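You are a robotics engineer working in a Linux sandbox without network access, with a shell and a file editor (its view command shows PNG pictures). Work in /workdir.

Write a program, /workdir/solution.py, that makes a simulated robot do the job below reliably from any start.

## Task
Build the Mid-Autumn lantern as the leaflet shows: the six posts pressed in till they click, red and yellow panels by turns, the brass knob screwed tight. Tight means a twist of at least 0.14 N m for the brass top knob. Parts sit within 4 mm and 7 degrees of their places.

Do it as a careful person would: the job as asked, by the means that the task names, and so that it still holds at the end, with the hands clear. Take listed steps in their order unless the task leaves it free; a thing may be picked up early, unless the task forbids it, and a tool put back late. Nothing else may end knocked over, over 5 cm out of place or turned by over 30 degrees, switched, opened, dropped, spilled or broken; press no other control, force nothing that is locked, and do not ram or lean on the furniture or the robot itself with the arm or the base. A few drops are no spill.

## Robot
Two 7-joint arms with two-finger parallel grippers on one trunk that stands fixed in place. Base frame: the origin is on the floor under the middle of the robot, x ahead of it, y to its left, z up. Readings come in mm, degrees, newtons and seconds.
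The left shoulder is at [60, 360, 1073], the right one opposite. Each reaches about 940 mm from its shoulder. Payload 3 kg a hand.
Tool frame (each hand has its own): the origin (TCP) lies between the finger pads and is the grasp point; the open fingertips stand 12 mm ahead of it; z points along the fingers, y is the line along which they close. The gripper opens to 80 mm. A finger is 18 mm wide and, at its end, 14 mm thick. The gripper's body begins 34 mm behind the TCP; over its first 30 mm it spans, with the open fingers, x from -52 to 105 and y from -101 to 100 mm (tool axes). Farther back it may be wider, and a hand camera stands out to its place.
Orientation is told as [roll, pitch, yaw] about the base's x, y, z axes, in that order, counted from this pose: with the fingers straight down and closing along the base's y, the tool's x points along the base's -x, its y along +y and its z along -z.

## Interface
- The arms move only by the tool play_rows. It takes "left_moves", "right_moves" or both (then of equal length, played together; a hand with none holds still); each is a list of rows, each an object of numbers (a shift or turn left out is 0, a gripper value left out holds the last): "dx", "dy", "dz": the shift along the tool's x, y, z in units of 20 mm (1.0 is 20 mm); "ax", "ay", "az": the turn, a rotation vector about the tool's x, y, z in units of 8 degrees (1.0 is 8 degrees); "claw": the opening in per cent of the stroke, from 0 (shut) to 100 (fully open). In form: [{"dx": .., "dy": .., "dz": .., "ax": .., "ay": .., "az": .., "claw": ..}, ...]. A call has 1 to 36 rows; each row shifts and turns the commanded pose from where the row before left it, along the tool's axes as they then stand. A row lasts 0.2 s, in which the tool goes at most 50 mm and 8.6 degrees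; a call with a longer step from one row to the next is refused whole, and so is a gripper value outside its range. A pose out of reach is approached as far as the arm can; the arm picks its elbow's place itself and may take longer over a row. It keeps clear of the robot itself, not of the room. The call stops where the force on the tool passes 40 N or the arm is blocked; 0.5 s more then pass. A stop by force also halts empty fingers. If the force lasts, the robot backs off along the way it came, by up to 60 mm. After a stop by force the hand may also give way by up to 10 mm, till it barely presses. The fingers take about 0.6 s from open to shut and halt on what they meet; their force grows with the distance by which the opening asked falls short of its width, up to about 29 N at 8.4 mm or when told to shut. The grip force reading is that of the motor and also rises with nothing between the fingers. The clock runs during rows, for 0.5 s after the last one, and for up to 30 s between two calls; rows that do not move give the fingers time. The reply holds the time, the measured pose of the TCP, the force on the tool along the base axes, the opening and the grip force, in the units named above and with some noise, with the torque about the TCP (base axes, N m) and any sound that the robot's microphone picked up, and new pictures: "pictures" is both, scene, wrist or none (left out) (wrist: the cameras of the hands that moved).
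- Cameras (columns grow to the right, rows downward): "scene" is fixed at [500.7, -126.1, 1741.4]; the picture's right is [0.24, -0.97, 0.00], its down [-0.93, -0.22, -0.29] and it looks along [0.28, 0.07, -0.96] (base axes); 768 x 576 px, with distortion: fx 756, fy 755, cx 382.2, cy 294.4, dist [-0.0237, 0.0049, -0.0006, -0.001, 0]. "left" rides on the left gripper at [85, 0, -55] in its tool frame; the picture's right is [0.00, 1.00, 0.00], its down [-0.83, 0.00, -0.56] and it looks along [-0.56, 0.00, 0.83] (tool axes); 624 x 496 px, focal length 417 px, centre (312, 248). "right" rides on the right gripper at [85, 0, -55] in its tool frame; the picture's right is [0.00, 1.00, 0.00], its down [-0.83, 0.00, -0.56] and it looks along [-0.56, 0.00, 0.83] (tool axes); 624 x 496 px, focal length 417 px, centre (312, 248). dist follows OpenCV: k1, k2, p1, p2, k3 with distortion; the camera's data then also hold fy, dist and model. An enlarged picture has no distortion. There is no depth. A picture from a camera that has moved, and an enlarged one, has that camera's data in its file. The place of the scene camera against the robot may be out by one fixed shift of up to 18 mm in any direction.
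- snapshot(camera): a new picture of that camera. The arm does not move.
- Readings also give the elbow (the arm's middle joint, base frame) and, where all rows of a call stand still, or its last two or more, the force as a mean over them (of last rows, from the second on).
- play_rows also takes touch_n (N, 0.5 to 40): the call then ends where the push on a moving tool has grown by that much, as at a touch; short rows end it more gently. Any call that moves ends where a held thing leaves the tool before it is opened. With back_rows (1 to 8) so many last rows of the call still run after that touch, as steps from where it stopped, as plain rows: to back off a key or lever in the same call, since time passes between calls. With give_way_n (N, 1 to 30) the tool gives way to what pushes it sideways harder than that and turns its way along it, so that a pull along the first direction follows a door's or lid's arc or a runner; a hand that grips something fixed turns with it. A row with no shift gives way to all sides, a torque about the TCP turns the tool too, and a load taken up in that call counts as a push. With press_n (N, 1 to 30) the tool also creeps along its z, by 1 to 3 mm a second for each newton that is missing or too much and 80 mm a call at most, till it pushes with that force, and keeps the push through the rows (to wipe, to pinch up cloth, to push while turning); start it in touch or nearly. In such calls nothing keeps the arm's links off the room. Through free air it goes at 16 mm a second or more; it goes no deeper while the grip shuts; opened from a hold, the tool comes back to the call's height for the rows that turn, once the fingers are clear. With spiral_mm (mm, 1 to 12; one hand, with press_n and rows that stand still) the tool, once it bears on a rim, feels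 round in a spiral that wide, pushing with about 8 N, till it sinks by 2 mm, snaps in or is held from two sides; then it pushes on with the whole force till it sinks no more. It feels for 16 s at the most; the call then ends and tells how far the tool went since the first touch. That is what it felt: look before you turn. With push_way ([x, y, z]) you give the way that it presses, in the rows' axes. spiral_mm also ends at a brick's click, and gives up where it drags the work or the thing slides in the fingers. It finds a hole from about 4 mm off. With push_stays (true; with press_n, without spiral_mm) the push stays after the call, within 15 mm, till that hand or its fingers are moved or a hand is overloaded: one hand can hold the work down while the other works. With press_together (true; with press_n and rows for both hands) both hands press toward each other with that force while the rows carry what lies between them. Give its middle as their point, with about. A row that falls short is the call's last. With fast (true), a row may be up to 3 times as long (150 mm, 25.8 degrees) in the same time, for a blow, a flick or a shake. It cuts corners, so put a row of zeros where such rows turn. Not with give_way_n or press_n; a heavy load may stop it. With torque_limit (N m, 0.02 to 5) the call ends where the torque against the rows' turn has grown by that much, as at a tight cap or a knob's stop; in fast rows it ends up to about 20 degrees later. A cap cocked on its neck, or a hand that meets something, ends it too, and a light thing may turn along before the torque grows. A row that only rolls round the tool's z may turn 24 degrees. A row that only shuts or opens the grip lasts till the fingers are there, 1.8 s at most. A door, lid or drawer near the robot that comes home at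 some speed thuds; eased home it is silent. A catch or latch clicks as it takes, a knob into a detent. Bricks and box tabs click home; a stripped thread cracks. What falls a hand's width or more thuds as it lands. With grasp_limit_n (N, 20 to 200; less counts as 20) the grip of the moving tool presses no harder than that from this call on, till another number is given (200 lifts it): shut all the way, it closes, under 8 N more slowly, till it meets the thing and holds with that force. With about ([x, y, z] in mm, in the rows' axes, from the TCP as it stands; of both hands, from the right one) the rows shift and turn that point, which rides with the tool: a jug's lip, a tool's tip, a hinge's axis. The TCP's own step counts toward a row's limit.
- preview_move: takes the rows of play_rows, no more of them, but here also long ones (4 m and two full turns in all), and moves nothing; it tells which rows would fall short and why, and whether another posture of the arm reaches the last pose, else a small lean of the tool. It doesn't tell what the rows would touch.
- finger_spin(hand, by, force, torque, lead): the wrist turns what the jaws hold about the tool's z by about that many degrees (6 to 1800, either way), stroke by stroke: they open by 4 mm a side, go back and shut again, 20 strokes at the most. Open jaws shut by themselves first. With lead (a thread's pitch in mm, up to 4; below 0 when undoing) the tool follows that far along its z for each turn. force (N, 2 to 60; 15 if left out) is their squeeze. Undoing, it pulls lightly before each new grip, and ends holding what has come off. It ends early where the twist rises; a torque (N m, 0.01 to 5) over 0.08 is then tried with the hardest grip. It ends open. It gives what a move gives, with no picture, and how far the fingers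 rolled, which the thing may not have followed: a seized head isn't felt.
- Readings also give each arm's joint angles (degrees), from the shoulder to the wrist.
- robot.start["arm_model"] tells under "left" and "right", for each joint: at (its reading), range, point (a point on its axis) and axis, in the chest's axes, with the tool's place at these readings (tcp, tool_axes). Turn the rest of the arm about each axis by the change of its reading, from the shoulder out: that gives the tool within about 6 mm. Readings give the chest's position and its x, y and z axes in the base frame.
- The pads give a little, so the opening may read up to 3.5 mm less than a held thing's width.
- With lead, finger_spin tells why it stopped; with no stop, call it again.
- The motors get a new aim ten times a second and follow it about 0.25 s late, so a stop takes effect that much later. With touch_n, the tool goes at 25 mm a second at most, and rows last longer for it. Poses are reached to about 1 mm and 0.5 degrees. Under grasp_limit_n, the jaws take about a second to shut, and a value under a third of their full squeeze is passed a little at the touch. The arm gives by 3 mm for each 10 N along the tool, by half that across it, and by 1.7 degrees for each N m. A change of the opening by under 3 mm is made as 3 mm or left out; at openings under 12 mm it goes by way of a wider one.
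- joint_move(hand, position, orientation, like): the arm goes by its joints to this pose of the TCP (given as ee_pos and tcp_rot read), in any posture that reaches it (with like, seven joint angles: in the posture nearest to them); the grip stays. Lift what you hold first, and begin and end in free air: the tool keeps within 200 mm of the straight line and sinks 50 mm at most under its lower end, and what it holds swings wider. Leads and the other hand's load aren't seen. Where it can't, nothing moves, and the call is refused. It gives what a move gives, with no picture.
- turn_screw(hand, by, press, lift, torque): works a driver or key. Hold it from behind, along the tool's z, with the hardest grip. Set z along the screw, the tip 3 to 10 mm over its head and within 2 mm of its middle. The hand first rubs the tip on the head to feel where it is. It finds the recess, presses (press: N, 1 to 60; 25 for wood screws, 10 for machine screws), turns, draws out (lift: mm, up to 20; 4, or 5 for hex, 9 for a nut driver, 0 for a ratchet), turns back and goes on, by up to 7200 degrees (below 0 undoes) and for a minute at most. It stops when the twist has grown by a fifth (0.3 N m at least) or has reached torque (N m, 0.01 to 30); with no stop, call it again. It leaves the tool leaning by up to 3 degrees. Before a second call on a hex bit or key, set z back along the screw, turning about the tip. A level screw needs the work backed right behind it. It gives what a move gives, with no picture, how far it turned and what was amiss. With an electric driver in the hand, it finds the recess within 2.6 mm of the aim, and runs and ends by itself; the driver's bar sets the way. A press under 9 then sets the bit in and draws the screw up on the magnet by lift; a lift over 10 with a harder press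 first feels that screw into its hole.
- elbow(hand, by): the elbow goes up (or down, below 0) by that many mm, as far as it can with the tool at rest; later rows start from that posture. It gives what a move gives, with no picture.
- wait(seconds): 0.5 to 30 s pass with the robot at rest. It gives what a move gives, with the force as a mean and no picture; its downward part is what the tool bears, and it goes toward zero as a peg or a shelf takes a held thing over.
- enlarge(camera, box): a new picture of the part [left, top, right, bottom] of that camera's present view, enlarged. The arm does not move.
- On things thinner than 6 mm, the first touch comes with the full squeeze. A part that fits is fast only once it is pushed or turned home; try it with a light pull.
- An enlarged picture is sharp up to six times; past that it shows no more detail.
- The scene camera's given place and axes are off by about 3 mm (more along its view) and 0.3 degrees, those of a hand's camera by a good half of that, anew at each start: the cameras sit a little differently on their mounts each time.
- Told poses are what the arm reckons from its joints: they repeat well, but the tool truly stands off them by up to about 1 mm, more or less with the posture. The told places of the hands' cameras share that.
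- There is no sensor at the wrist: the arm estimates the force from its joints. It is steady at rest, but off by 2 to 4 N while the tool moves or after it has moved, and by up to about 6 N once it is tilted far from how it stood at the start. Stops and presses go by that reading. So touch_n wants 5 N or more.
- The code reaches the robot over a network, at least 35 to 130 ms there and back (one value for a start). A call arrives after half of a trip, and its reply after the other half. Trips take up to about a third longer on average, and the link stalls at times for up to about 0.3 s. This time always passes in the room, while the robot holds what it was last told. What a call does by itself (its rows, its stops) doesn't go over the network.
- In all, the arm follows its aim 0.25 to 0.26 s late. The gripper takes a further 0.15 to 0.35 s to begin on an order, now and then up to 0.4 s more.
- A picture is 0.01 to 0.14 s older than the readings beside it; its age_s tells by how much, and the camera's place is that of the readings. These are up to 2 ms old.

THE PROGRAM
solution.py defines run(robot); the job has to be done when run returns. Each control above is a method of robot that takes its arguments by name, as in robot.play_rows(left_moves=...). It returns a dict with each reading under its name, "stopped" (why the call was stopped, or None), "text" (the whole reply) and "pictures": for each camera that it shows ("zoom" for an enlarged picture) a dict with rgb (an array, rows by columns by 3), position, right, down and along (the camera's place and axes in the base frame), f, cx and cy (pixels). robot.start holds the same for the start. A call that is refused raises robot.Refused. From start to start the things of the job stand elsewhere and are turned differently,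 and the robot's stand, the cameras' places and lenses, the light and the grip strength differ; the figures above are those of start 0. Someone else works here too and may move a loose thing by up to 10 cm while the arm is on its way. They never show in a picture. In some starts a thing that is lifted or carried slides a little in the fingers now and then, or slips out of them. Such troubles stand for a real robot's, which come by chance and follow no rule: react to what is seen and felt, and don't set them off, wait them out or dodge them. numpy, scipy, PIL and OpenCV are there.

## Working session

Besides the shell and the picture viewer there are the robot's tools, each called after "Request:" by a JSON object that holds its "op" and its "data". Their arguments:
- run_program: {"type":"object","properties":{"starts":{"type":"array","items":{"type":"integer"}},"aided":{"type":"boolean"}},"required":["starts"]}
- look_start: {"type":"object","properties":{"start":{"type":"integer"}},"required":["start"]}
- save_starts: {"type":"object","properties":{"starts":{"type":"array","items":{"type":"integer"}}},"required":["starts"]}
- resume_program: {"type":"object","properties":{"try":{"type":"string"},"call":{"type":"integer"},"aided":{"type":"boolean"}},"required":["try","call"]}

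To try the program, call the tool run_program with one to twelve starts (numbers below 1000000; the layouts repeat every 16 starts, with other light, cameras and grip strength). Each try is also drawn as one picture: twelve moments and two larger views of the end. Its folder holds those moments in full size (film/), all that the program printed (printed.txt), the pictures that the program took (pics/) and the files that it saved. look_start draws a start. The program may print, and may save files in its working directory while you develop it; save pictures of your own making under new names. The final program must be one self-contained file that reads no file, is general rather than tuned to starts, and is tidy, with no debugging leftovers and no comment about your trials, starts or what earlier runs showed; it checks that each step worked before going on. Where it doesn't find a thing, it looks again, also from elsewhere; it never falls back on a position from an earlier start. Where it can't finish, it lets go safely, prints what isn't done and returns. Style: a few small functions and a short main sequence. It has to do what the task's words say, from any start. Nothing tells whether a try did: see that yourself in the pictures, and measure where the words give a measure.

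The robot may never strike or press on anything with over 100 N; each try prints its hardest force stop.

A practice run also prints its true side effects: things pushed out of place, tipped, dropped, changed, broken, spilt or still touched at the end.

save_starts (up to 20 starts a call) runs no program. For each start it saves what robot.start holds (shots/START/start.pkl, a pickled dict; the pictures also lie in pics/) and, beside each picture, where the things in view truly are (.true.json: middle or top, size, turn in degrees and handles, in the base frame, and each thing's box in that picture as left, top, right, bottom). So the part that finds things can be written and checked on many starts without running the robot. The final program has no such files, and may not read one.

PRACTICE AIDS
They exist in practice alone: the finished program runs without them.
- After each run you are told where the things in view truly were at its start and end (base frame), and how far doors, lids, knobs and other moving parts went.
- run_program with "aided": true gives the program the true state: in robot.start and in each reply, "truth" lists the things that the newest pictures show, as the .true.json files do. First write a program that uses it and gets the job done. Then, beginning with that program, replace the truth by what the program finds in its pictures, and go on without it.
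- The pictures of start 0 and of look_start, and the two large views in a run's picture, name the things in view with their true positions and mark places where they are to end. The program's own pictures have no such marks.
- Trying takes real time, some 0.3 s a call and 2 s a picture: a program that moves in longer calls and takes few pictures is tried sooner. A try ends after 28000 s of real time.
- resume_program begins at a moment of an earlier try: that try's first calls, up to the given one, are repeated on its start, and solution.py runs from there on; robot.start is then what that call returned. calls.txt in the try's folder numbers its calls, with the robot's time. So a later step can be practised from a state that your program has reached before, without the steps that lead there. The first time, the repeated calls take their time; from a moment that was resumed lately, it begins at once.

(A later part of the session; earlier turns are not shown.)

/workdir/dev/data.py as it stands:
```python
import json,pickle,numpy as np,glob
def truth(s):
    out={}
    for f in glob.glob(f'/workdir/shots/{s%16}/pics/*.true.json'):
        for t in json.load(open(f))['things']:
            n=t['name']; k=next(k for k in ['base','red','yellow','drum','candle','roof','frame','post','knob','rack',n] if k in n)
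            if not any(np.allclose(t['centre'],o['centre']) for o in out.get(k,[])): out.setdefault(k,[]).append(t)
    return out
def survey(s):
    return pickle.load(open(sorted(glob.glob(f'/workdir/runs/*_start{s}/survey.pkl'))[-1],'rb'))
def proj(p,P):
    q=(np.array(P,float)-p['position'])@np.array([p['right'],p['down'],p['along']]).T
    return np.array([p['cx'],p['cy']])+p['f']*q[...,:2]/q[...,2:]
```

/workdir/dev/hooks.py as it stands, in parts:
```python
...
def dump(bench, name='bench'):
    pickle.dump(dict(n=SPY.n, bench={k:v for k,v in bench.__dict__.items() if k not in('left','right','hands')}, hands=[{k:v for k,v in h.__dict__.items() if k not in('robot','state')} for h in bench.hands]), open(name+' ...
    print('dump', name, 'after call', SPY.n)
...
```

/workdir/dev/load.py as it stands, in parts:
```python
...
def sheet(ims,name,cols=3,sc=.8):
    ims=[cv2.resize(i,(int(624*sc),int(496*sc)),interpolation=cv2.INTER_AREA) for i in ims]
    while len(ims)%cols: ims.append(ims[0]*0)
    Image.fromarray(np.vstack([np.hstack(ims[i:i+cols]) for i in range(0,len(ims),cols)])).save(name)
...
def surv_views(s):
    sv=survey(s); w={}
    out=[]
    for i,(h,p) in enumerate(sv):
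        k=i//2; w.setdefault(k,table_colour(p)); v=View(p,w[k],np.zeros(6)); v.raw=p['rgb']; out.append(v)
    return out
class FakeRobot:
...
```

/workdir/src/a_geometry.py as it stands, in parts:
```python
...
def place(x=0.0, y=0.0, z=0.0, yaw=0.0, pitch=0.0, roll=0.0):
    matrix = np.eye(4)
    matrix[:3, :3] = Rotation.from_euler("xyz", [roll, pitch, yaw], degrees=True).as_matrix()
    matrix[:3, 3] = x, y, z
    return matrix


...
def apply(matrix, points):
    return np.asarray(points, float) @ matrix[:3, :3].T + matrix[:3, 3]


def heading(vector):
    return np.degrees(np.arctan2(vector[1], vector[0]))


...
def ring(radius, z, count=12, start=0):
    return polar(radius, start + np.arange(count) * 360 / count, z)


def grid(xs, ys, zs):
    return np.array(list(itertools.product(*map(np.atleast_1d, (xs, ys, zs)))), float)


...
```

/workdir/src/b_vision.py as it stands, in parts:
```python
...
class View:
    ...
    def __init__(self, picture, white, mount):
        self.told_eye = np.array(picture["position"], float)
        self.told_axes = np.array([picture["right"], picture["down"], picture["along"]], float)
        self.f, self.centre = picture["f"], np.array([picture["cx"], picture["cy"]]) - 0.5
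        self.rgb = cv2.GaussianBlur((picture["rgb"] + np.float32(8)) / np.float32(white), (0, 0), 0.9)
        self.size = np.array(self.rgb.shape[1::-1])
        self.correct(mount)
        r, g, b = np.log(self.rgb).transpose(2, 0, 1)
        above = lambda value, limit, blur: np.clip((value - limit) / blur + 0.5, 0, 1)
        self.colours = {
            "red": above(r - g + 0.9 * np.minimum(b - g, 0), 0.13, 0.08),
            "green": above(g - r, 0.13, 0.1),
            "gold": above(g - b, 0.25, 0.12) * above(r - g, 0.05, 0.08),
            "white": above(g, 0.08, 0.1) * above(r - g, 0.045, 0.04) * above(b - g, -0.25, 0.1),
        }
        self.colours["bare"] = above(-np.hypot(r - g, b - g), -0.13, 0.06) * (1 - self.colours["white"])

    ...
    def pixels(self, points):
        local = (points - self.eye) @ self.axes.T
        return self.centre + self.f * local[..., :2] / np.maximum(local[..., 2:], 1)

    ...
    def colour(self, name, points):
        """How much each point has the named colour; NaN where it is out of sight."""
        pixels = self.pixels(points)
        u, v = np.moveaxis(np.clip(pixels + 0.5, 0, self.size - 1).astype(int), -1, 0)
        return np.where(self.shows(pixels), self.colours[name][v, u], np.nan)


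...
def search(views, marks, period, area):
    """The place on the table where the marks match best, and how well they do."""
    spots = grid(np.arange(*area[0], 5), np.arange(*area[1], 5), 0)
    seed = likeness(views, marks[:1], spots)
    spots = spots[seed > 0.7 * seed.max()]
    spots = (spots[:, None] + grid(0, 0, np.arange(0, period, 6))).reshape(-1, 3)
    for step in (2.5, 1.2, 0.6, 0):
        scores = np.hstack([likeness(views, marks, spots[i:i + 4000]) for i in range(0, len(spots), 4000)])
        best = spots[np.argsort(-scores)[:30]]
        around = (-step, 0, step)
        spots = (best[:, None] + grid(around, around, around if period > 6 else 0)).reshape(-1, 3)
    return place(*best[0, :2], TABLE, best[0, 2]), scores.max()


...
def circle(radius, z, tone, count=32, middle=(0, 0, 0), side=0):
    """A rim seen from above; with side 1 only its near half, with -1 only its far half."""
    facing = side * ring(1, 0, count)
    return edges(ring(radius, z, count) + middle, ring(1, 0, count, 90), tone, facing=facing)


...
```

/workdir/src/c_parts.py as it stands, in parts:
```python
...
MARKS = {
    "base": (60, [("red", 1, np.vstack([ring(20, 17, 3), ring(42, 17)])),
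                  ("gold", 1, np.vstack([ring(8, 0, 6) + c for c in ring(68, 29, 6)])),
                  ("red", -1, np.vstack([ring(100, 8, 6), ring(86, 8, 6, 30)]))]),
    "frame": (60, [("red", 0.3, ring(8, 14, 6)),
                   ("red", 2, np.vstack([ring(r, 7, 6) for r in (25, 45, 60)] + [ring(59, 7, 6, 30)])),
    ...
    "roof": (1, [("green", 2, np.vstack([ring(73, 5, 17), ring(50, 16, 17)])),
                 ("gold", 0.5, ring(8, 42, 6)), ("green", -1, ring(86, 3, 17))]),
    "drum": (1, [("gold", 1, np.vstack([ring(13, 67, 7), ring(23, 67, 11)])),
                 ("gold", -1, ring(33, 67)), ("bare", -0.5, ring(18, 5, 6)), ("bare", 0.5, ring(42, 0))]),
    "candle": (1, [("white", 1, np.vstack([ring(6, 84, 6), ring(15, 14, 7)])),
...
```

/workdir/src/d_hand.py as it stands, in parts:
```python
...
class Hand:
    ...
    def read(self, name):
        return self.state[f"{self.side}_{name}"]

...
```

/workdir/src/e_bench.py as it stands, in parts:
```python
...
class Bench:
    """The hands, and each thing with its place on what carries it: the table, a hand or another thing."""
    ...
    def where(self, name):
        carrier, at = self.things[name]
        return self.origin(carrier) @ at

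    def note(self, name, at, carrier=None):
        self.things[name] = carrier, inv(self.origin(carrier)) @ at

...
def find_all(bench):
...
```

Request:
{"op": "run_program", "data": {"starts": [8,9,10,11,12,13,14,15]}}

```text
start 8: the program ran to its end; ended at 19 s after 14 calls; force stops 0; side effects: none; picture: runs/023_start8/film.png
truly, at the start (base frame, mm): lantern base middle [821.0, -21.0, 822.0], turned -85.0 degrees; red silk panel middle [667.0, -126.0, 790.0], turned 5.0 degrees; yellow silk panel middle [677.0, -238.0, 790.0], turned 5.0 degrees; red silk panel middle [670.0, -162.0, 790.0], turned 5.0 degrees; shadow drum middle [741.0, 347.0, 759.0], turned 46.0 degrees; yellow silk panel middle [680.0, -275.0, 790.0], turned 5.0 degrees; red silk panel middle [673.0, -200.0, 790.0], turned 5.0 degrees; yellow silk panel middle [683.0, -315.0, 790.0], turned 5.0 degrees; green lantern roof middle [790.0, 192.0, 741.0], turned -83.0 degrees; electric candle middle [617.0, 229.0, 762.0], turned 157.0 degrees; six-sided top frame middle [610.0, 50.0, 727.0], turned 93.0 degrees; bamboo post middle [767.0, -213.0, 797.0], turned 8.0 degrees; bamboo post middle [773.0, -255.0, 797.0], turned 8.0 degrees; bamboo post middle [779.0, -296.0, 797.0], turned 8.0 degrees; bamboo post middle [785.0, -338.0, 797.0], turned 8.0 degrees; bamboo post middle [792.0, -380.0, 797.0], turned 8.0 degrees
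truly, at the end (base frame, mm): lantern base middle [821.0, -21.0, 822.0], turned -85.0 degrees; red silk panel middle [667.0, -126.0, 790.0], turned 5.0 degrees; yellow silk panel middle [677.0, -238.0, 790.0], turned 5.0 degrees; red silk panel middle [670.0, -162.0, 790.0], turned 5.0 degrees; shadow drum middle [741.0, 347.0, 759.0], turned 46.0 degrees; yellow silk panel middle [680.0, -275.0, 790.0], turned 5.0 degrees; red silk panel middle [673.0, -200.0, 790.0], turned 5.0 degrees; yellow silk panel middle [683.0, -315.0, 790.0], turned 5.0 degrees; green lantern roof middle [790.0, 192.0, 741.0], turned -83.0 degrees; electric candle middle [617.0, 229.0, 762.0], turned 157.0 degrees; six-sided top frame middle [610.0, 50.0, 727.0], turned 93.0 degrees; bamboo post middle [767.0, -213.0, 797.0], turned 8.0 degrees; bamboo post middle [773.0, -255.0, 797.0], turned 8.0 degrees; bamboo post middle [779.0, -296.0, 797.0], turned 8.0 degrees; bamboo post middle [785.0, -338.0, 797.0], turned 8.0 degrees; bamboo post middle [792.0, -380.0, 797.0], turned 8.0 degrees

start 9: the program ran to its end; ended at 19 s after 14 calls; force stops 0; side effects: none; picture: runs/023_start9/film.png
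truly, at the start (base frame, mm): lantern base middle [820.0, -20.0, 822.0], turned -89.0 degrees; red silk panel middle [664.0, -170.0, 790.0], turned -7.0 degrees; yellow silk panel middle [649.0, -281.0, 790.0], turned -7.0 degrees; red silk panel middle [659.0, -205.0, 790.0], turned -7.0 degrees; shadow drum middle [639.0, 410.0, 759.0], turned 101.0 degrees; yellow silk panel middle [644.0, -318.0, 790.0], turned -7.0 degrees; red silk panel middle [654.0, -243.0, 790.0], turned -7.0 degrees; yellow silk panel middle [639.0, -358.0, 790.0], turned -7.0 degrees; green lantern roof middle [805.0, 195.0, 741.0], turned -90.0 degrees; electric candle middle [693.0, 316.0, 762.0], turned 148.0 degrees; six-sided top frame middle [655.0, 75.0, 727.0], turned -90.0 degrees; bamboo post middle [762.0, -216.0, 797.0], turned 22.0 degrees; bamboo post middle [778.0, -255.0, 797.0], turned 22.0 degrees; bamboo post middle [793.0, -294.0, 797.0], turned 22.0 degrees; bamboo post middle [809.0, -333.0, 797.0], turned 22.0 degrees; bamboo post middle [825.0, -372.0, 797.0], turned 22.0 degrees
truly, at the end (base frame, mm): lantern base middle [820.0, -20.0, 822.0], turned -89.0 degrees; red silk panel middle [664.0, -170.0, 790.0], turned -7.0 degrees; yellow silk panel middle [649.0, -281.0, 790.0], turned -7.0 degrees; red silk panel middle [659.0, -205.0, 790.0], turned -7.0 degrees; shadow drum middle [639.0, 410.0, 759.0], turned 101.0 degrees; yellow silk panel middle [644.0, -318.0, 790.0], turned -7.0 degrees; red silk panel middle [654.0, -243.0, 790.0], turned -7.0 degrees; yellow silk panel middle [639.0, -358.0, 790.0], turned -7.0 degrees; green lantern roof middle [805.0, 195.0, 741.0], turned -90.0 degrees; electric candle middle [693.0, 316.0, 762.0], turned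 148.0 degrees; six-sided top frame middle [655.0, 75.0, 727.0], turned -90.0 degrees; bamboo post middle [762.0, -216.0, 797.0], turned 22.0 degrees; bamboo post middle [778.0, -255.0, 797.0], turned 22.0 degrees; bamboo post middle [793.0, -294.0, 797.0], turned 22.0 degrees; bamboo post middle [809.0, -333.0, 797.0], turned 22.0 degrees; bamboo post middle [825.0, -372.0, 797.0], turned 22.0 degrees

start 10: the program ran to its end; ended at 21 s after 14 calls; force stops 0; side effects: none; picture: runs/023_start10/film.png
truly, at the start (base frame, mm): lantern base middle [822.0, -39.0, 822.0], turned -91.0 degrees; red silk panel middle [649.0, -221.0, 790.0], turned 18.0 degrees; yellow silk panel middle [684.0, -327.0, 790.0], turned 18.0 degrees; red silk panel middle [660.0, -255.0, 790.0], turned 18.0 degrees; shadow drum middle [714.0, 381.0, 759.0], turned -73.0 degrees; yellow silk panel middle [695.0, -363.0, 790.0], turned 18.0 degrees; red silk panel middle [672.0, -291.0, 790.0], turned 18.0 degrees; yellow silk panel middle [708.0, -401.0, 790.0], turned 18.0 degrees; green lantern roof middle [805.0, 195.0, 741.0], turned -90.0 degrees; electric candle middle [624.0, 165.0, 762.0], turned 69.0 degrees; six-sided top frame middle [643.0, 35.0, 727.0], turned -82.0 degrees; bamboo post middle [822.0, -179.0, 797.0], turned 2.0 degrees; bamboo post middle [823.0, -221.0, 797.0], turned 2.0 degrees; bamboo post middle [824.0, -263.0, 797.0], turned 2.0 degrees; bamboo post middle [825.0, -305.0, 797.0], turned 2.0 degrees; bamboo post middle [826.0, -347.0, 797.0], turned 2.0 degrees
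truly, at the end (base frame, mm): lantern base middle [822.0, -39.0, 822.0], turned -91.0 degrees; red silk panel middle [649.0, -221.0, 790.0], turned 18.0 degrees; yellow silk panel middle [684.0, -327.0, 790.0], turned 18.0 degrees; red silk panel middle [660.0, -255.0, 790.0], turned 18.0 degrees; shadow drum middle [714.0, 381.0, 759.0], turned -73.0 degrees; yellow silk panel middle [695.0, -363.0, 790.0], turned 18.0 degrees; red silk panel middle [672.0, -291.0, 790.0], turned 18.0 degrees; yellow silk panel middle [708.0, -401.0, 790.0], turned 18.0 degrees; green lantern roof middle [805.0, 195.0, 741.0], turned -90.0 degrees; electric candle middle [624.0, 165.0, 762.0], turned 69.0 degrees; six-sided top frame middle [643.0, 35.0, 727.0], turned -82.0 degrees; bamboo post middle [822.0, -179.0, 797.0], turned 2.0 degrees; bamboo post middle [823.0, -221.0, 797.0], turned 2.0 degrees; bamboo post middle [824.0, -263.0, 797.0], turned 2.0 degrees; bamboo post middle [825.0, -305.0, 797.0], turned 2.0 degrees; bamboo post middle [826.0, -347.0, 797.0], turned 2.0 degrees

start 11: the program ran to its end; ended at 20 s after 14 calls; force stops 0; side effects: none; picture: runs/023_start11/film.png
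truly, at the start (base frame, mm): lantern base middle [816.0, -74.0, 822.0], turned -90.0 degrees; red silk panel middle [683.0, -251.0, 790.0], turned -10.0 degrees; yellow silk panel middle [664.0, -362.0, 790.0], turned -10.0 degrees; red silk panel middle [677.0, -287.0, 790.0], turned -10.0 degrees; shadow drum middle [666.0, 279.0, 759.0], turned 52.0 degrees; yellow silk panel middle [658.0, -399.0, 790.0], turned -10.0 degrees; red silk panel middle [671.0, -324.0, 790.0], turned -10.0 degrees; yellow silk panel middle [651.0, -439.0, 790.0], turned -10.0 degrees; green lantern roof middle [805.0, 145.0, 741.0], turned -90.0 degrees; electric candle middle [662.0, 142.0, 762.0], turned -82.0 degrees; six-sided top frame middle [652.0, 19.0, 727.0], turned -88.0 degrees; bamboo post middle [786.0, -250.0, 797.0], turned 8.0 degrees; bamboo post middle [791.0, -292.0, 797.0], turned 8.0 degrees; bamboo post middle [797.0, -334.0, 797.0], turned 8.0 degrees; bamboo post middle [802.0, -375.0, 797.0], turned 8.0 degrees; bamboo post middle [808.0, -417.0, 797.0], turned 8.0 degrees
truly, at the end (base frame, mm): lantern base middle [816.0, -74.0, 822.0], turned -90.0 degrees; red silk panel middle [683.0, -251.0, 790.0], turned -10.0 degrees; yellow silk panel middle [664.0, -362.0, 790.0], turned -10.0 degrees; red silk panel middle [677.0, -287.0, 790.0], turned -10.0 degrees; shadow drum middle [666.0, 279.0, 759.0], turned 52.0 degrees; yellow silk panel middle [658.0, -399.0, 790.0], turned -10.0 degrees; red silk panel middle [671.0, -324.0, 790.0], turned -10.0 degrees; yellow silk panel middle [651.0, -439.0, 790.0], turned -10.0 degrees; green lantern roof middle [805.0, 145.0, 741.0], turned -90.0 degrees; electric candle middle [662.0, 142.0, 762.0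], turned -82.0 degrees; six-sided top frame middle [652.0, 19.0, 727.0], turned -88.0 degrees; bamboo post middle [786.0, -250.0, 797.0], turned 8.0 degrees; bamboo post middle [791.0, -292.0, 797.0], turned 8.0 degrees; bamboo post middle [797.0, -334.0, 797.0], turned 8.0 degrees; bamboo post middle [802.0, -375.0, 797.0], turned 8.0 degrees; bamboo post middle [808.0, -417.0, 797.0], turned 8.0 degrees

start 12: the program ran to its end; ended at 20 s after 14 calls; force stops 0; side effects: none; picture: runs/023_start12/film.png
truly, at the start (base frame, mm): lantern base middle [797.0, 20.0, 822.0], turned -89.0 degrees; red silk panel middle [601.0, -121.0, 790.0], turned -2.0 degrees; yellow silk panel middle [597.0, -233.0, 790.0], turned -2.0 degrees; red silk panel middle [600.0, -157.0, 790.0], turned -2.0 degrees; shadow drum middle [628.0, 359.0, 759.0], turned 5.0 degrees; yellow silk panel middle [595.0, -271.0, 790.0], turned -2.0 degrees; red silk panel middle [599.0, -195.0, 790.0], turned -2.0 degrees; yellow silk panel middle [594.0, -311.0, 790.0], turned -2.0 degrees; green lantern roof middle [805.0, 245.0, 741.0], turned -90.0 degrees; electric candle middle [784.0, 406.0, 762.0], turned 96.0 degrees; six-sided top frame middle [626.0, 141.0, 727.0], turned -97.0 degrees; bamboo post middle [747.0, -154.0, 797.0], turned 9.0 degrees; bamboo post middle [753.0, -195.0, 797.0], turned 9.0 degrees; bamboo post middle [759.0, -237.0, 797.0], turned 9.0 degrees; bamboo post middle [766.0, -278.0, 797.0], turned 9.0 degrees; bamboo post middle [772.0, -320.0, 797.0], turned 9.0 degrees
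truly, at the end (base frame, mm): lantern base middle [797.0, 20.0, 822.0], turned -89.0 degrees; yellow silk panel middle [597.0, -233.0, 790.0], turned -2.0 degrees; red silk panel middle [600.0, -157.0, 790.0], turned -2.0 degrees; shadow drum middle [628.0, 359.0, 759.0], turned 5.0 degrees; yellow silk panel middle [595.0, -271.0, 790.0], turned -2.0 degrees; red silk panel middle [599.0, -195.0, 790.0], turned -2.0 degrees; yellow silk panel middle [594.0, -311.0, 790.0], turned -2.0 degrees; green lantern roof middle [805.0, 245.0, 741.0], turned -90.0 degrees; electric candle middle [784.0, 406.0, 762.0], turned 96.0 degrees; six-sided top frame middle [626.0, 141.0, 727.0], turned -97.0 degrees; bamboo post middle [747.0, -154.0, 797.0], turned 9.0 degrees; bamboo post middle [753.0, -195.0, 797.0], turned 9.0 degrees; bamboo post middle [759.0, -237.0, 797.0], turned 9.0 degrees; bamboo post middle [766.0, -278.0, 797.0], turned 9.0 degrees; bamboo post middle [772.0, -320.0, 797.0], turned 9.0 degrees; bamboo post middle [778.0, -361.0, 797.0], turned 9.0 degrees

start 13: the program ran to its end; ended at 20 s after 14 calls; force stops 0; side effects: none; picture: runs/023_start13/film.png
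truly, at the start (base frame, mm): lantern base middle [819.0, -35.0, 822.0], turned -88.0 degrees; red silk panel middle [658.0, -117.0, 790.0], turned 3.0 degrees; yellow silk panel middle [664.0, -229.0, 790.0], turned 3.0 degrees; red silk panel middle [660.0, -153.0, 790.0], turned 3.0 degrees; shadow drum middle [723.0, 336.0, 759.0], turned 1.0 degrees; yellow silk panel middle [665.0, -267.0, 790.0], turned 3.0 degrees; red silk panel middle [662.0, -191.0, 790.0], turned 3.0 degrees; yellow silk panel middle [667.0, -307.0, 790.0], turned 3.0 degrees; green lantern roof middle [805.0, 195.0, 741.0], turned -90.0 degrees; electric candle middle [668.0, 238.0, 762.0], turned -3.0 degrees; six-sided top frame middle [637.0, 107.0, 727.0], turned -98.0 degrees; bamboo post middle [768.0, -162.0, 797.0], turned 1.0 degrees; bamboo post middle [769.0, -204.0, 797.0], turned 1.0 degrees; bamboo post middle [769.0, -246.0, 797.0], turned 1.0 degrees; bamboo post middle [770.0, -288.0, 797.0], turned 1.0 degrees; bamboo post middle [771.0, -330.0, 797.0], turned 1.0 degrees
truly, at the end (base frame, mm): lantern base middle [819.0, -35.0, 822.0], turned -88.0 degrees; red silk panel middle [658.0, -117.0, 790.0], turned 3.0 degrees; yellow silk panel middle [664.0, -229.0, 790.0], turned 3.0 degrees; red silk panel middle [660.0, -153.0, 790.0], turned 3.0 degrees; shadow drum middle [723.0, 336.0, 759.0], turned 1.0 degrees; yellow silk panel middle [665.0, -267.0, 790.0], turned 3.0 degrees; red silk panel middle [662.0, -191.0, 790.0], turned 3.0 degrees; yellow silk panel middle [667.0, -307.0, 790.0], turned 3.0 degrees; green lantern roof middle [805.0, 195.0, 741.0], turned -90.0 degrees; electric candle middle [668.0, 238.0, 762.0], turned -3.0 degrees; six-sided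 top frame middle [637.0, 107.0, 727.0], turned -98.0 degrees; bamboo post middle [768.0, -162.0, 797.0], turned 1.0 degrees; bamboo post middle [769.0, -204.0, 797.0], turned 1.0 degrees; bamboo post middle [769.0, -246.0, 797.0], turned 1.0 degrees; bamboo post middle [770.0, -288.0, 797.0], turned 1.0 degrees; bamboo post middle [771.0, -330.0, 797.0], turned 1.0 degrees

start 14: the program ran to its end; ended at 21 s after 14 calls; force stops 0; side effects: none; picture: runs/023_start14/film.png
truly, at the start (base frame, mm): lantern base middle [802.0, -133.0, 822.0], turned -77.0 degrees; red silk panel middle [647.0, -321.0, 790.0], turned 24.0 degrees; yellow silk panel middle [692.0, -423.0, 790.0], turned 24.0 degrees; red silk panel middle [661.0, -353.0, 790.0], turned 24.0 degrees; shadow drum middle [717.0, 260.0, 759.0], turned -53.0 degrees; yellow silk panel middle [708.0, -457.0, 790.0], turned 24.0 degrees; red silk panel middle [677.0, -388.0, 790.0], turned 24.0 degrees; yellow silk panel middle [724.0, -494.0, 790.0], turned 24.0 degrees; green lantern roof middle [794.0, 113.0, 741.0], turned -89.0 degrees; electric candle middle [603.0, 127.0, 762.0], turned -150.0 degrees; six-sided top frame middle [617.0, -48.0, 727.0], turned 86.0 degrees; bamboo post middle [834.0, -278.0, 797.0], turned -1.0 degrees; bamboo post middle [834.0, -320.0, 797.0], turned -1.0 degrees; bamboo post middle [833.0, -362.0, 797.0], turned -1.0 degrees; bamboo post middle [832.0, -404.0, 797.0], turned -1.0 degrees; bamboo post middle [832.0, -446.0, 797.0], turned -1.0 degrees
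truly, at the end (base frame, mm): lantern base middle [802.0, -133.0, 822.0], turned -77.0 degrees; red silk panel middle [647.0, -321.0, 790.0], turned 24.0 degrees; yellow silk panel middle [692.0, -423.0, 790.0], turned 24.0 degrees; red silk panel middle [661.0, -353.0, 790.0], turned 24.0 degrees; shadow drum middle [717.0, 260.0, 759.0], turned -53.0 degrees; yellow silk panel middle [708.0, -457.0, 790.0], turned 24.0 degrees; red silk panel middle [677.0, -388.0, 790.0], turned 24.0 degrees; yellow silk panel middle [724.0, -494.0, 790.0], turned 24.0 degrees; green lantern roof middle [794.0, 113.0, 741.0], turned -89.0 degrees; electric candle middle [603.0, 127.0, 762.0], turned -150.0 degrees; six-sided top frame middle [617.0, -48.0, 727.0], turned 86.0 degrees; bamboo post middle [834.0, -278.0, 797.0], turned -1.0 degrees; bamboo post middle [834.0, -320.0, 797.0], turned -1.0 degrees; bamboo post middle [833.0, -362.0, 797.0], turned -1.0 degrees; bamboo post middle [832.0, -404.0, 797.0], turned -1.0 degrees; bamboo post middle [832.0, -446.0, 797.0], turned -1.0 degrees

start 15: the program ran to its end; ended at 21 s after 14 calls; force stops 0; side effects: none; picture: runs/023_start15/film.png
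truly, at the start (base frame, mm): lantern base middle [792.0, -46.0, 822.0], turned -85.0 degrees; red silk panel middle [684.0, -181.0, 790.0], turned -11.0 degrees; yellow silk panel middle [662.0, -290.0, 790.0], turned -11.0 degrees; red silk panel middle [677.0, -216.0, 790.0], turned -11.0 degrees; shadow drum middle [701.0, 400.0, 759.0], turned 46.0 degrees; yellow silk panel middle [655.0, -328.0, 790.0], turned -11.0 degrees; red silk panel middle [670.0, -253.0, 790.0], turned -11.0 degrees; yellow silk panel middle [647.0, -367.0, 790.0], turned -11.0 degrees; green lantern roof middle [805.0, 195.0, 741.0], turned -90.0 degrees; electric candle middle [593.0, 334.0, 762.0], turned -112.0 degrees; six-sided top frame middle [608.0, 165.0, 727.0], turned -165.0 degrees; bamboo post middle [848.0, -177.0, 797.0], turned 5.0 degrees; bamboo post middle [851.0, -218.0, 797.0], turned 5.0 degrees; bamboo post middle [855.0, -260.0, 797.0], turned 5.0 degrees; bamboo post middle [858.0, -302.0, 797.0], turned 5.0 degrees; bamboo post middle [862.0, -344.0, 797.0], turned 5.0 degrees
truly, at the end (base frame, mm): lantern base middle [792.0, -46.0, 822.0], turned -85.0 degrees; red silk panel middle [684.0, -181.0, 790.0], turned -11.0 degrees; yellow silk panel middle [662.0, -290.0, 790.0], turned -11.0 degrees; red silk panel middle [677.0, -216.0, 790.0], turned -11.0 degrees; shadow drum middle [701.0, 400.0, 759.0], turned 46.0 degrees; yellow silk panel middle [655.0, -328.0, 790.0], turned -11.0 degrees; red silk panel middle [670.0, -253.0, 790.0], turned -11.0 degrees; yellow silk panel middle [647.0, -367.0, 790.0], turned -11.0 degrees; green lantern roof middle [805.0, 195.0, 741.0], turned -90.0 degrees; electric candle middle [593.0, 334.0, 762.0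], turned -112.0 degrees; six-sided top frame middle [608.0, 165.0, 727.0], turned -165.0 degrees; bamboo post middle [848.0, -177.0, 797.0], turned 5.0 degrees; bamboo post middle [851.0, -218.0, 797.0], turned 5.0 degrees; bamboo post middle [855.0, -260.0, 797.0], turned 5.0 degrees; bamboo post middle [858.0, -302.0, 797.0], turned 5.0 degrees; bamboo post middle [862.0, -344.0, 797.0], turned 5.0 degrees
```

```bash
cd /workdir && cat > dev/findall.py <<'EOF'
exec(open('/workdir/dev/load.py').read())
import time
out={}
for s in range(16):
    b=Bench(FakeRobot()); vs=surv_views(s); b.survey=lambda: vs
    import io,contextlib
    buf=io.StringIO(); t=time.time()
    with contextlib.redirect_stdout(buf): find_all(b)
    T=truth(s)
    errs={k:norm(b.where(k)[:2,3]-T[k][0]['centre'][:2]).round(1) for k in('base','frame','roof','drum','candle')}
    errs['posts']=max(min(norm(b.where(f'post {i}')[:2,3]-t['centre'][:2]) for i in range(6)) for t in T['post']).round(1)
    errs['red']=max(min(norm(b.where(f'panel {i}')[:2,3]-t['centre'][:2]) for i in range(3)) for t in T['red']).round(1)
    sc=[round(float(l.split()[-1]),2) for l in buf.getvalue().splitlines()]
    print(s,{k:float(v) for k,v in errs.items()},sc,b.where('lying knob')[:2,3],round(time.time()-t,1))
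    k=b.where('lying knob'); best=None
    for v in vs:
        at,score=search([v],MARKS['lying knob'][1],360,[(c-15,c+15) for c in k[:2,3]])
        if best is None or score>best[1]: best=at,score
    print('    knob',best[0][:2,3],heading(best[0][:,0]).round(),best[1].round(2))
    b.note('lying knob',best[0])
    out[s]=(b.things,b.fence)
pickle.dump(out,open('/workdir/tmp/layouts.pkl','wb'))
EOF
python dev/findall.py 2>&1 | grep -v Warn
```

```text
0 {'base': 1.0, 'frame': 0.8, 'roof': 3.3, 'drum': 3.1, 'candle': 1.6, 'posts': 3.6, 'red': 2.4} [0.96, 1.0, 0.87, 0.93, 0.91, 0.94, 0.78] [655. -25.] 5.0
    knob [653.1 -28.2] 11.0 1.0
1 {'base': 2.5, 'frame': 4.6, 'roof': 2.2, 'drum': 3.7, 'candle': 0.4, 'posts': 5.8, 'red': 5.6} [0.98, 1.0, 0.9, 0.96, 0.93, 0.95, 0.8] [ 608.2 -148.2] 5.6
Traceback (most recent call last):
  File "/workdir/dev/findall.py", line 17, in <module>
    at,score=search([v],MARKS['lying knob'][1],360,[(c-15,c+15) for c in k[:2,3]])
             ~~~~~~^^^^^^^^^^^^^^^^^^^^^^^^^^^^^^^^^^^^^^^^^^^^^^^^^^^^^^^^^^^^^^^
  File "/workdir/src/b_vision.py", line 73, in search
    scores = np.hstack([likeness(views, marks, spots[i:i + 4000]) for i in range(0, len(spots), 4000)])
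ValueError: need at least one array to concatenate
```

```bash
cd /workdir && python - <<'EOF'
import re
p='src/b_vision.py'; s=open(p).read()
s=s.replace("    spots = spots[seed > 0.7 * seed.max()]\n","    spots = spots[np.argsort(-seed)[:1 + (seed > 0.7 * seed.max()).sum()]]\n")
open(p,'w').write(s)
EOF
python dev/findall.py 2>&1 | grep -v Warn
```

```text
0 {'base': 1.0, 'frame': 0.8, 'roof': 3.3, 'drum': 3.1, 'candle': 1.6, 'posts': 3.6, 'red': 2.4} [0.96, 1.0, 0.87, 0.93, 0.91, 0.94, 0.78] [655. -25.] 4.8
    knob [653.1 -28.7] 1.0 1.0
1 {'base': 2.5, 'frame': 4.6, 'roof': 2.2, 'drum': 3.7, 'candle': 0.4, 'posts': 5.8, 'red': 5.6} [0.98, 1.0, 0.9, 0.96, 0.93, 0.95, 0.8] [ 608.2 -148.2] 4.4
    knob [ 602.6 -150.7] 9.0 1.0
2 {'base': 2.3, 'frame': 5.8, 'roof': 3.3, 'drum': 7.9, 'candle': 6.2, 'posts': 3.5, 'red': 5.3} [0.97, 1.0, 0.91, 0.92, 0.92, 0.97, 0.77] [676.3 -40.6] 3.8
    knob [685.7 -31.8] -155.0 0.99
3 {'base': 0.9, 'frame': 1.7, 'roof': 1.4, 'drum': 3.8, 'candle': 2.2, 'posts': 4.9, 'red': 2.9} [0.97, 1.0, 0.87, 0.91, 0.97, 0.94, 0.84] [654.3 -44.4] 4.3
    knob [646.8 -45.1] 69.0 1.0
4 {'base': 1.3, 'frame': 2.1, 'roof': 2.3, 'drum': 3.2, 'candle': 1.1, 'posts': 4.5, 'red': 3.8} [0.97, 1.0, 0.91, 0.93, 0.82, 0.94, 0.81] [622.5 -66.8] 5.1
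    knob [619.4 -62.5] -63.0 1.0
5 {'base': 3.4, 'frame': 2.5, 'roof': 2.2, 'drum': 7.0, 'candle': 4.1, 'posts': 4.6, 'red': 6.6} [0.98, 1.0, 0.91, 0.95, 0.89, 0.92, 0.82] [655.6 -24.3] 6.0
    knob [647.5 -21.8] -15.0 1.0
6 {'base': 1.8, 'frame': 3.0, 'roof': 4.1, 'drum': 2.2, 'candle': 2.5, 'posts': 4.9, 'red': 6.3} [0.99, 1.0, 0.9, 0.95, 0.93, 0.96, 0.81] [ 615.7 -196.9] 5.8
    knob [ 618.8 -195.7] 175.0 1.0
7 {'base': 0.8, 'frame': 4.0, 'roof': 1.7, 'drum': 4.1, 'candle': 1.8, 'posts': 4.0, 'red': 5.4} [0.97, 1.0, 0.89, 0.96, 0.89, 0.94, 0.82] [616.3 -99.3] 6.1
    knob [613.2 -96.8] -41.0 1.0
8 {'base': 5.5, 'frame': 2.6, 'roof': 3.2, 'drum': 8.5, 'candle': 1.7, 'posts': 8.5, 'red': 4.8} [0.97, 0.97, 0.89, 0.95, 0.94, 0.96, 0.81] [683.7 -74.3] 6.1
    knob [678.7 -75.6] 27.0 0.99
9 {'base': 2.2, 'frame': 2.6, 'roof': 4.0, 'drum': 3.3, 'candle': 0.9, 'posts': 3.2, 'red': 5.6} [0.97, 1.0, 0.91, 0.91, 0.92, 0.94, 0.81] [696.9 -54.4] 4.3
    knob [695.  -48.1] 4.0 1.0
10 {'base': 0.3, 'frame': 0.9, 'roof': 1.4, 'drum': 2.8, 'candle': 1.4, 'posts': 4.6, 'red': 2.4} [0.97, 1.0, 0.89, 0.91, 0.91, 0.94, 0.76] [691.2 -85.6] 5.2
    knob [691.8 -80. ] -14.0 1.0
11 {'base': 3.8, 'frame': 5.3, 'roof': 5.6, 'drum': 697.3, 'candle': 3.0, 'posts': 6.3, 'red': 5.1} [0.97, 1.0, 0.87, 0.72, 0.89, 0.96, 0.82] [ 630.7 -101.8] 5.8
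    knob [ 635.  -101.8] 35.0 1.0
12 {'base': 2.8, 'frame': 3.2, 'roof': 2.6, 'drum': 810.8, 'candle': 1.6, 'posts': 2.5, 'red': 2.6} [0.99, 1.0, 0.91, 0.74, 0.93, 0.94, 0.81] [698.1 -98.1] 5.6
    knob [697.5 -91.9] -19.0 1.0
13 {'base': 3.8, 'frame': 2.6, 'roof': 3.6, 'drum': 4.9, 'candle': 2.5, 'posts': 3.2, 'red': 5.1} [0.91, 1.0, 0.89, 0.9, 0.92, 0.9, 0.77] [670.7 -28.1] 5.6
    knob [672.6 -36.2] 1.0 1.0
14 {'base': 3.9, 'frame': 4.1, 'roof': 3.4, 'drum': 5.1, 'candle': 2.9, 'posts': 2.3, 'red': 6.3} [0.99, 1.0, 0.93, 0.92, 0.9, 0.96, 0.86] [ 624.3 -233.1] 4.0
    knob [ 625.5 -225. ] -70.0 1.0
15 {'base': 0.5, 'frame': 4.8, 'roof': 1.9, 'drum': 2.3, 'candle': 5.2, 'posts': 4.5, 'red': 3.7} [0.94, 0.98, 0.89, 0.94, 0.91, 0.97, 0.79] [635.7 -39.3] 5.0
    knob [634.5 -36.8] 109.0 1.0
```

```bash
cd /workdir && python - <<'EOF'
exec(open('/workdir/dev/load.py').read())
ims=[]
for s in (11,12,8):
    v=surv_views(s)[3]; T=truth(s); c=np.array(T['drum'][0]['centre']); u=v.pixels(c+(0,0,15)).astype(int)
    x0,y0=np.clip(u-(78,62),0,(624-156,496-124))
    crop=lambda im: cv2.resize(im[y0:y0+124,x0:x0+156],(624,496),interpolation=cv2.INTER_CUBIC)
    ims+= [v.raw, crop(v.raw), crop((np.dstack([v.colours['gold'],v.colours['bare'],v.colours['white']])*255).astype('u1'))]
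    for col,w,P in MARKS['drum'][1]: print(s,col,w,np.nanmean(v.colour(col,P+(c[0],c[1],720))))
sheet(ims,'tmp/m.png',3,.6)
EOF
```

```text
11 gold 1 0.24356133
11 gold -1 0.034728806
11 bare -0.5 0.0
11 bare 0.5 0.75
12 gold 1 0.039355952
12 gold -1 0.0069782934
12 bare -0.5 0.0
12 bare 0.5 0.75
8 gold 1 0.98748803
8 gold -1 0.15480627
8 bare -0.5 0.0
8 bare 0.5 0.52368337
```

View /workdir/tmp/m.png

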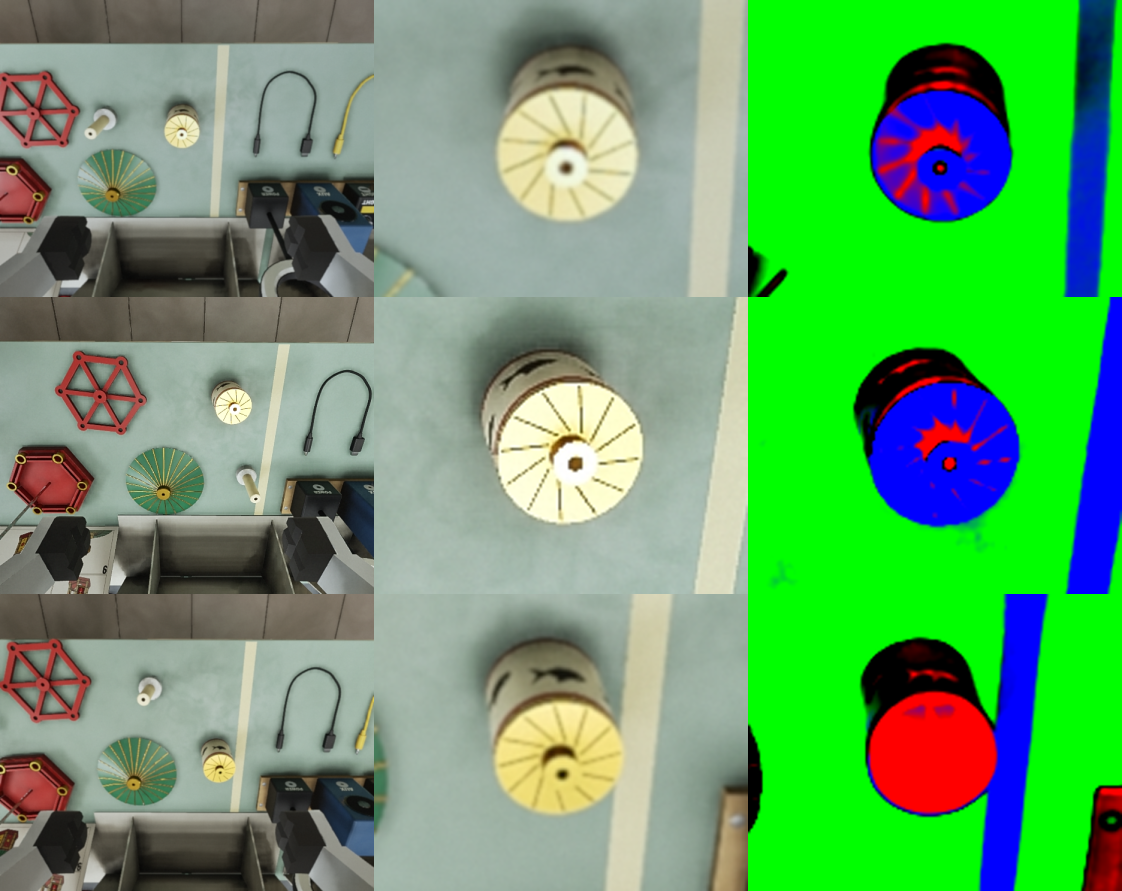

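```bash
cd /workdir && python - <<'EOF'
p='src/b_vision.py'; s=open(p).read()
s=s.replace("""        self.colours["bare"] = above""","""        self.colours["brass"] = np.maximum(self.colours["gold"], self.colours["white"])  # it may gleam
        self.colours["bare"] = above""")
open(p,'w').write(s)
p='src/c_parts.py'; s=open(p).read()
s=s.replace('''("gold", 1, np.vstack([ring(8, 0, 6) + c''','''("brass", 1, np.vstack([ring(8, 0, 6) + c''')
s=s.replace('''("gold", 0.5, ring(8, 42, 6))''','''("brass", 0.5, ring(8, 42, 6))''')
s=s.replace('''[("gold", 1, np.vstack([ring(13, 67, 7), ring(23, 67, 11)])),
                 ("gold", -1, ring(33, 67))''','''[("brass", 1.5, np.vstack([ring(13, 67, 7), ring(23, 67, 11)])),
                 ("brass", -1, ring(33, 67))''')
open(p,'w').write(s)
EOF
python dev/findall.py 2>&1 | grep -v -e Warn -e '  knob'
python - <<'EOF'
exec(open('/workdir/dev/load.py').read())
# runner-up scores: best score with the true thing's surroundings left out
for name in ('drum','candle','roof','frame','base'):
    row=[]
    for s in range(0,16,2):
        vs=surv_views(s); c=truth(s)[name][0]['centre']; m=60 if name in('drum','candle') else 100
        sc=max(search(vs,MARKS[name][1],MARKS[name][0],a)[1] for a in [((560,900),(-540,c[1]-m)),((560,900),(min(c[1]+m,490),500))])
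        row.append(round(float(sc),2))
    print(name,row)
EOF
```

```text
0 {'base': 1.0, 'frame': 0.8, 'roof': 3.3, 'drum': 2.2, 'candle': 1.6, 'posts': 3.6, 'red': 2.4} [0.96, 1.0, 0.87, 0.95, 0.91, 0.94, 0.78] [655. -25.] 4.4
1 {'base': 2.5, 'frame': 4.6, 'roof': 2.2, 'drum': 3.8, 'candle': 0.4, 'posts': 5.8, 'red': 5.6} [0.98, 1.0, 0.9, 0.97, 0.93, 0.95, 0.8] [ 608.2 -148.2] 4.6
2 {'base': 2.3, 'frame': 5.8, 'roof': 3.3, 'drum': 7.0, 'candle': 6.2, 'posts': 3.5, 'red': 5.3} [0.97, 1.0, 0.91, 0.9, 0.92, 0.97, 0.77] [676.3 -40.6] 4.0
3 {'base': 0.9, 'frame': 1.7, 'roof': 1.4, 'drum': 3.8, 'candle': 2.2, 'posts': 4.9, 'red': 2.9} [0.97, 1.0, 0.87, 0.93, 0.97, 0.94, 0.84] [654.3 -44.4] 4.5
4 {'base': 1.3, 'frame': 2.1, 'roof': 2.3, 'drum': 2.8, 'candle': 1.1, 'posts': 4.5, 'red': 3.8} [0.97, 1.0, 0.91, 0.95, 0.82, 0.94, 0.81] [622.5 -66.8] 4.7
5 {'base': 3.5, 'frame': 2.5, 'roof': 2.2, 'drum': 5.6, 'candle': 4.1, 'posts': 4.6, 'red': 6.6} [0.98, 1.0, 0.91, 0.95, 0.89, 0.92, 0.82] [655.6 -24.3] 5.5
6 {'base': 1.8, 'frame': 3.0, 'roof': 4.1, 'drum': 2.4, 'candle': 2.5, 'posts': 4.9, 'red': 6.3} [0.99, 1.0, 0.9, 0.94, 0.93, 0.96, 0.81] [ 615.7 -196.9] 3.8
7 {'base': 0.8, 'frame': 4.0, 'roof': 1.7, 'drum': 5.0, 'candle': 1.8, 'posts': 4.0, 'red': 5.4} [0.97, 1.0, 0.89, 0.94, 0.89, 0.94, 0.82] [616.3 -99.3] 3.9
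8 {'base': 5.5, 'frame': 2.6, 'roof': 3.2, 'drum': 7.5, 'candle': 1.7, 'posts': 8.5, 'red': 4.8} [0.97, 0.97, 0.89, 0.89, 0.94, 0.96, 0.81] [683.7 -74.3] 4.3
9 {'base': 2.2, 'frame': 2.6, 'roof': 4.0, 'drum': 4.1, 'candle': 0.9, 'posts': 3.2, 'red': 5.6} [0.97, 1.0, 0.91, 0.91, 0.92, 0.94, 0.81] [696.9 -54.4] 5.3
10 {'base': 0.3, 'frame': 0.9, 'roof': 1.4, 'drum': 2.8, 'candle': 1.4, 'posts': 4.6, 'red': 2.4} [0.97, 1.0, 0.89, 0.9, 0.91, 0.94, 0.76] [691.2 -85.6] 5.2
11 {'base': 3.8, 'frame': 5.3, 'roof': 5.6, 'drum': 5.4, 'candle': 3.0, 'posts': 6.3, 'red': 5.1} [0.97, 1.0, 0.87, 0.91, 0.89, 0.96, 0.82] [ 630.7 -101.8] 5.8
12 {'base': 2.8, 'frame': 3.2, 'roof': 2.6, 'drum': 2.6, 'candle': 1.6, 'posts': 2.5, 'red': 2.6} [0.99, 1.0, 0.91, 0.96, 0.93, 0.94, 0.81] [698.1 -98.1] 4.6
13 {'base': 3.8, 'frame': 2.6, 'roof': 3.6, 'drum': 4.8, 'candle': 2.5, 'posts': 3.2, 'red': 5.1} [0.91, 1.0, 0.89, 0.91, 0.92, 0.9, 0.77] [670.7 -28.1] 4.9
14 {'base': 3.9, 'frame': 4.1, 'roof': 3.4, 'drum': 5.6, 'candle': 2.9, 'posts': 2.3, 'red': 6.3} [0.99, 1.0, 0.93, 0.91, 0.9, 0.96, 0.86] [ 624.3 -233.1] 4.8
15 {'base': 0.5, 'frame': 4.8, 'roof': 1.9, 'drum': 2.1, 'candle': 5.2, 'posts': 4.5, 'red': 3.7} [0.94, 0.98, 0.89, 0.91, 0.91, 0.97, 0.79] [635.7 -39.3] 5.7
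drum [0.75, 0.77, 0.75, 0.8, 0.73, 0.74, 0.77, 0.77]
candle [0.81, 0.8, 0.8, 0.7, 0.8, 0.81, 0.8, 0.63]
roof [0.47, 0.44, 0.48, 0.42, 0.46, 0.45, 0.47, 0.46]
frame [0.77, 0.77, 0.69, 0.78, 0.69, 0.7, 0.77, 0.77]
base [0.66, 0.66, 0.65, 0.76, 0.72, 0.61, 0.62, 0.63]
```

```bash
cd /workdir && python - <<'EOF'
exec(open('/workdir/dev/load.py').read())
ims=[]
for s in (4,0,10):
    vs=surv_views(s); c=truth(s)['candle'][0]['centre']; m=60
    at,sc=max((search(vs,MARKS['candle'][1],1,a) for a in [((560,900),(-540,c[1]-m)),((560,900),(min(c[1]+m,490),500))]),key=lambda r:r[1])
    at0,sc0=search(vs,MARKS['candle'][1],1,[(c[0]-15,c[0]+15),(c[1]-15,c[1]+15)])
    print(s,at[:2,3],sc,at0[:2,3],sc0)
    for A in (at0,at):
        v=min(vs,key=lambda v:abs(v.eye[1]-A[1,3])); u=v.pixels(apply(A,(0,0,40))).astype(int)
        x0,y0=np.clip(u-(78,62),0,(624-156,496-124))
        im=cv2.resize(v.raw[y0:y0+124,x0:x0+156],(624,496),interpolation=cv2.INTER_CUBIC)
        for (col,w,P),cc in zip(MARKS['candle'][1],[(255,0,0),(0,0,255),(0,160,0)]):
            print('   ',col,w,np.nanmean([vv.colour(col,apply(A,P)) for vv in vs]).round(2))
            for p in v.pixels(apply(A,P)): cv2.circle(im,tuple(((p-(x0,y0)+.5)*4).astype(int)),3,cc,-1)
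        ims.append(im)
sheet(ims,'tmp/m.png',4,.45)
EOF
```

```text
4 [ 602.5 -521.9] 0.7961076956528883 [783.6 385.2] 0.8217320124308268
    white 1 0.7
    bare -1 0.0
    bare 1 0.76
    white 1 0.57
    bare -1 0.0
    bare 1 0.82
0 [624.3 382.6] 0.811472984679016 [674.  189.5] 0.9096170793901811
    white 1 0.84
    bare -1 0.0
    bare 1 0.89
    white 1 0.6
    bare -1 0.01
    bare 1 0.84
10 [ 602.5 -505. ] 0.8089522724477654 [625.2 166.3] 0.9055094420060813
    white 1 0.85
    bare -1 0.0
    bare 1 0.86
    white 1 0.69
    bare -1 0.0
    bare 1 0.73
```

View /workdir/tmp/m.png

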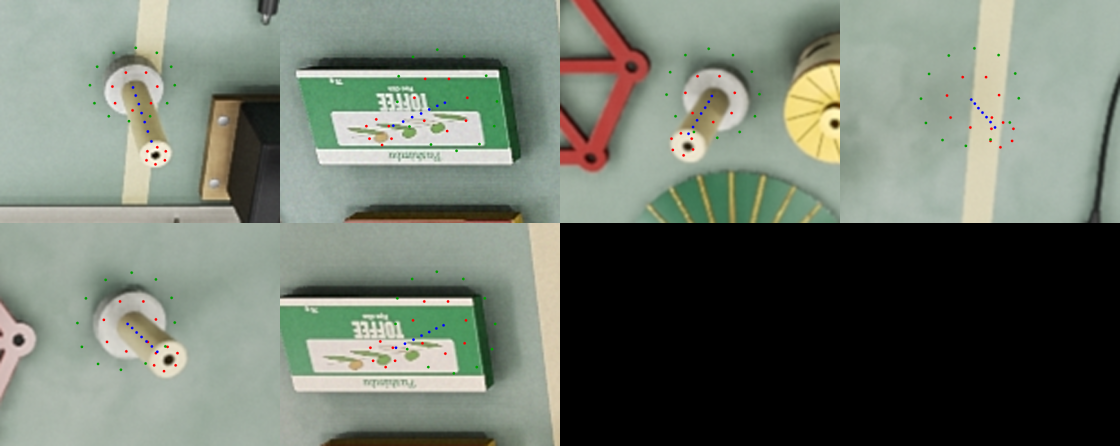

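```bash
cd /workdir && python - <<'EOF'
exec(open('/workdir/dev/load.py').read())
vs=surv_views(4); A=place(602.5,-521.9,720)
for v in vs: print(v.eye, v.colour('bare',apply(A,ring(28,7))), v.colour('white',apply(A,ring(15,14,7))))
cands={
 'old':MARKS['candle'][1],
 'new':[("white", 1, np.vstack([ring(6, 84, 6), ring(15, 14, 7)])),("bare", -1, ring(14,14,12)), ("bare",-1,ring(6,84,6)), ("gold",0.5,grid(0,0,range(30,70,8))), ("green",-0.5,ring(14,14,12)), ("bare", 1, ring(28, 7))],
}
for k,marks in cands.items():
    a=[];b=[]
    for s in range(16):
        vs=surv_views(s); c=truth(s)['candle'][0]['centre']; m=50
        at,sc=max((search(vs,marks,1,ar) for ar in [((560,900),(-540,c[1]-m)),((560,900),(min(c[1]+m,490),500))]),key=lambda r:r[1])
        at0,sc0=search(vs,marks,1,[(c[0]-15,c[0]+15),(c[1]-15,c[1]+15)])
        a.append(sc0); b.append(sc)
    print(k,np.array(a),np.array(b),sep='\n')
EOF
```

```text
[ 526.    49.7 1153.5] [nan nan nan nan nan nan nan nan nan nan nan nan] [nan nan nan nan nan nan nan]
[ 526.2  289.9 1153.8] [nan nan nan nan nan nan nan nan nan nan nan nan] [nan nan nan nan nan nan nan]
[ 525.9  -90.6 1153.5] [nan nan nan nan nan nan nan nan nan nan nan nan] [nan nan nan nan nan nan nan]
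[ 524.4 -330.7 1153. ] [1.   1.   0.   0.   1.   1.   1.   1.   1.   1.   0.85 1.  ] [1.   1.   0.   0.   0.   0.38 1.  ]
old
[0.91 0.92 0.92 0.96 0.82 0.89 0.93 0.89 0.95 0.92 0.91 0.89 0.93 0.92 0.9  0.91]
[0.81 0.78 0.8  0.79 0.8  0.85 0.7  0.83 0.8  0.81 0.81 0.76 0.8  0.78 0.63 0.81]
new
[0.87 0.88 0.85 0.88 0.8  0.83 0.87 0.82 0.86 0.86 0.82 0.81 0.92 0.86 0.82 0.8 ]
[0.7  0.7  0.71 0.77 0.69 0.71 0.71 0.74 0.71 0.72 0.71 0.77 0.78 0.67 0.67 0.72]
```

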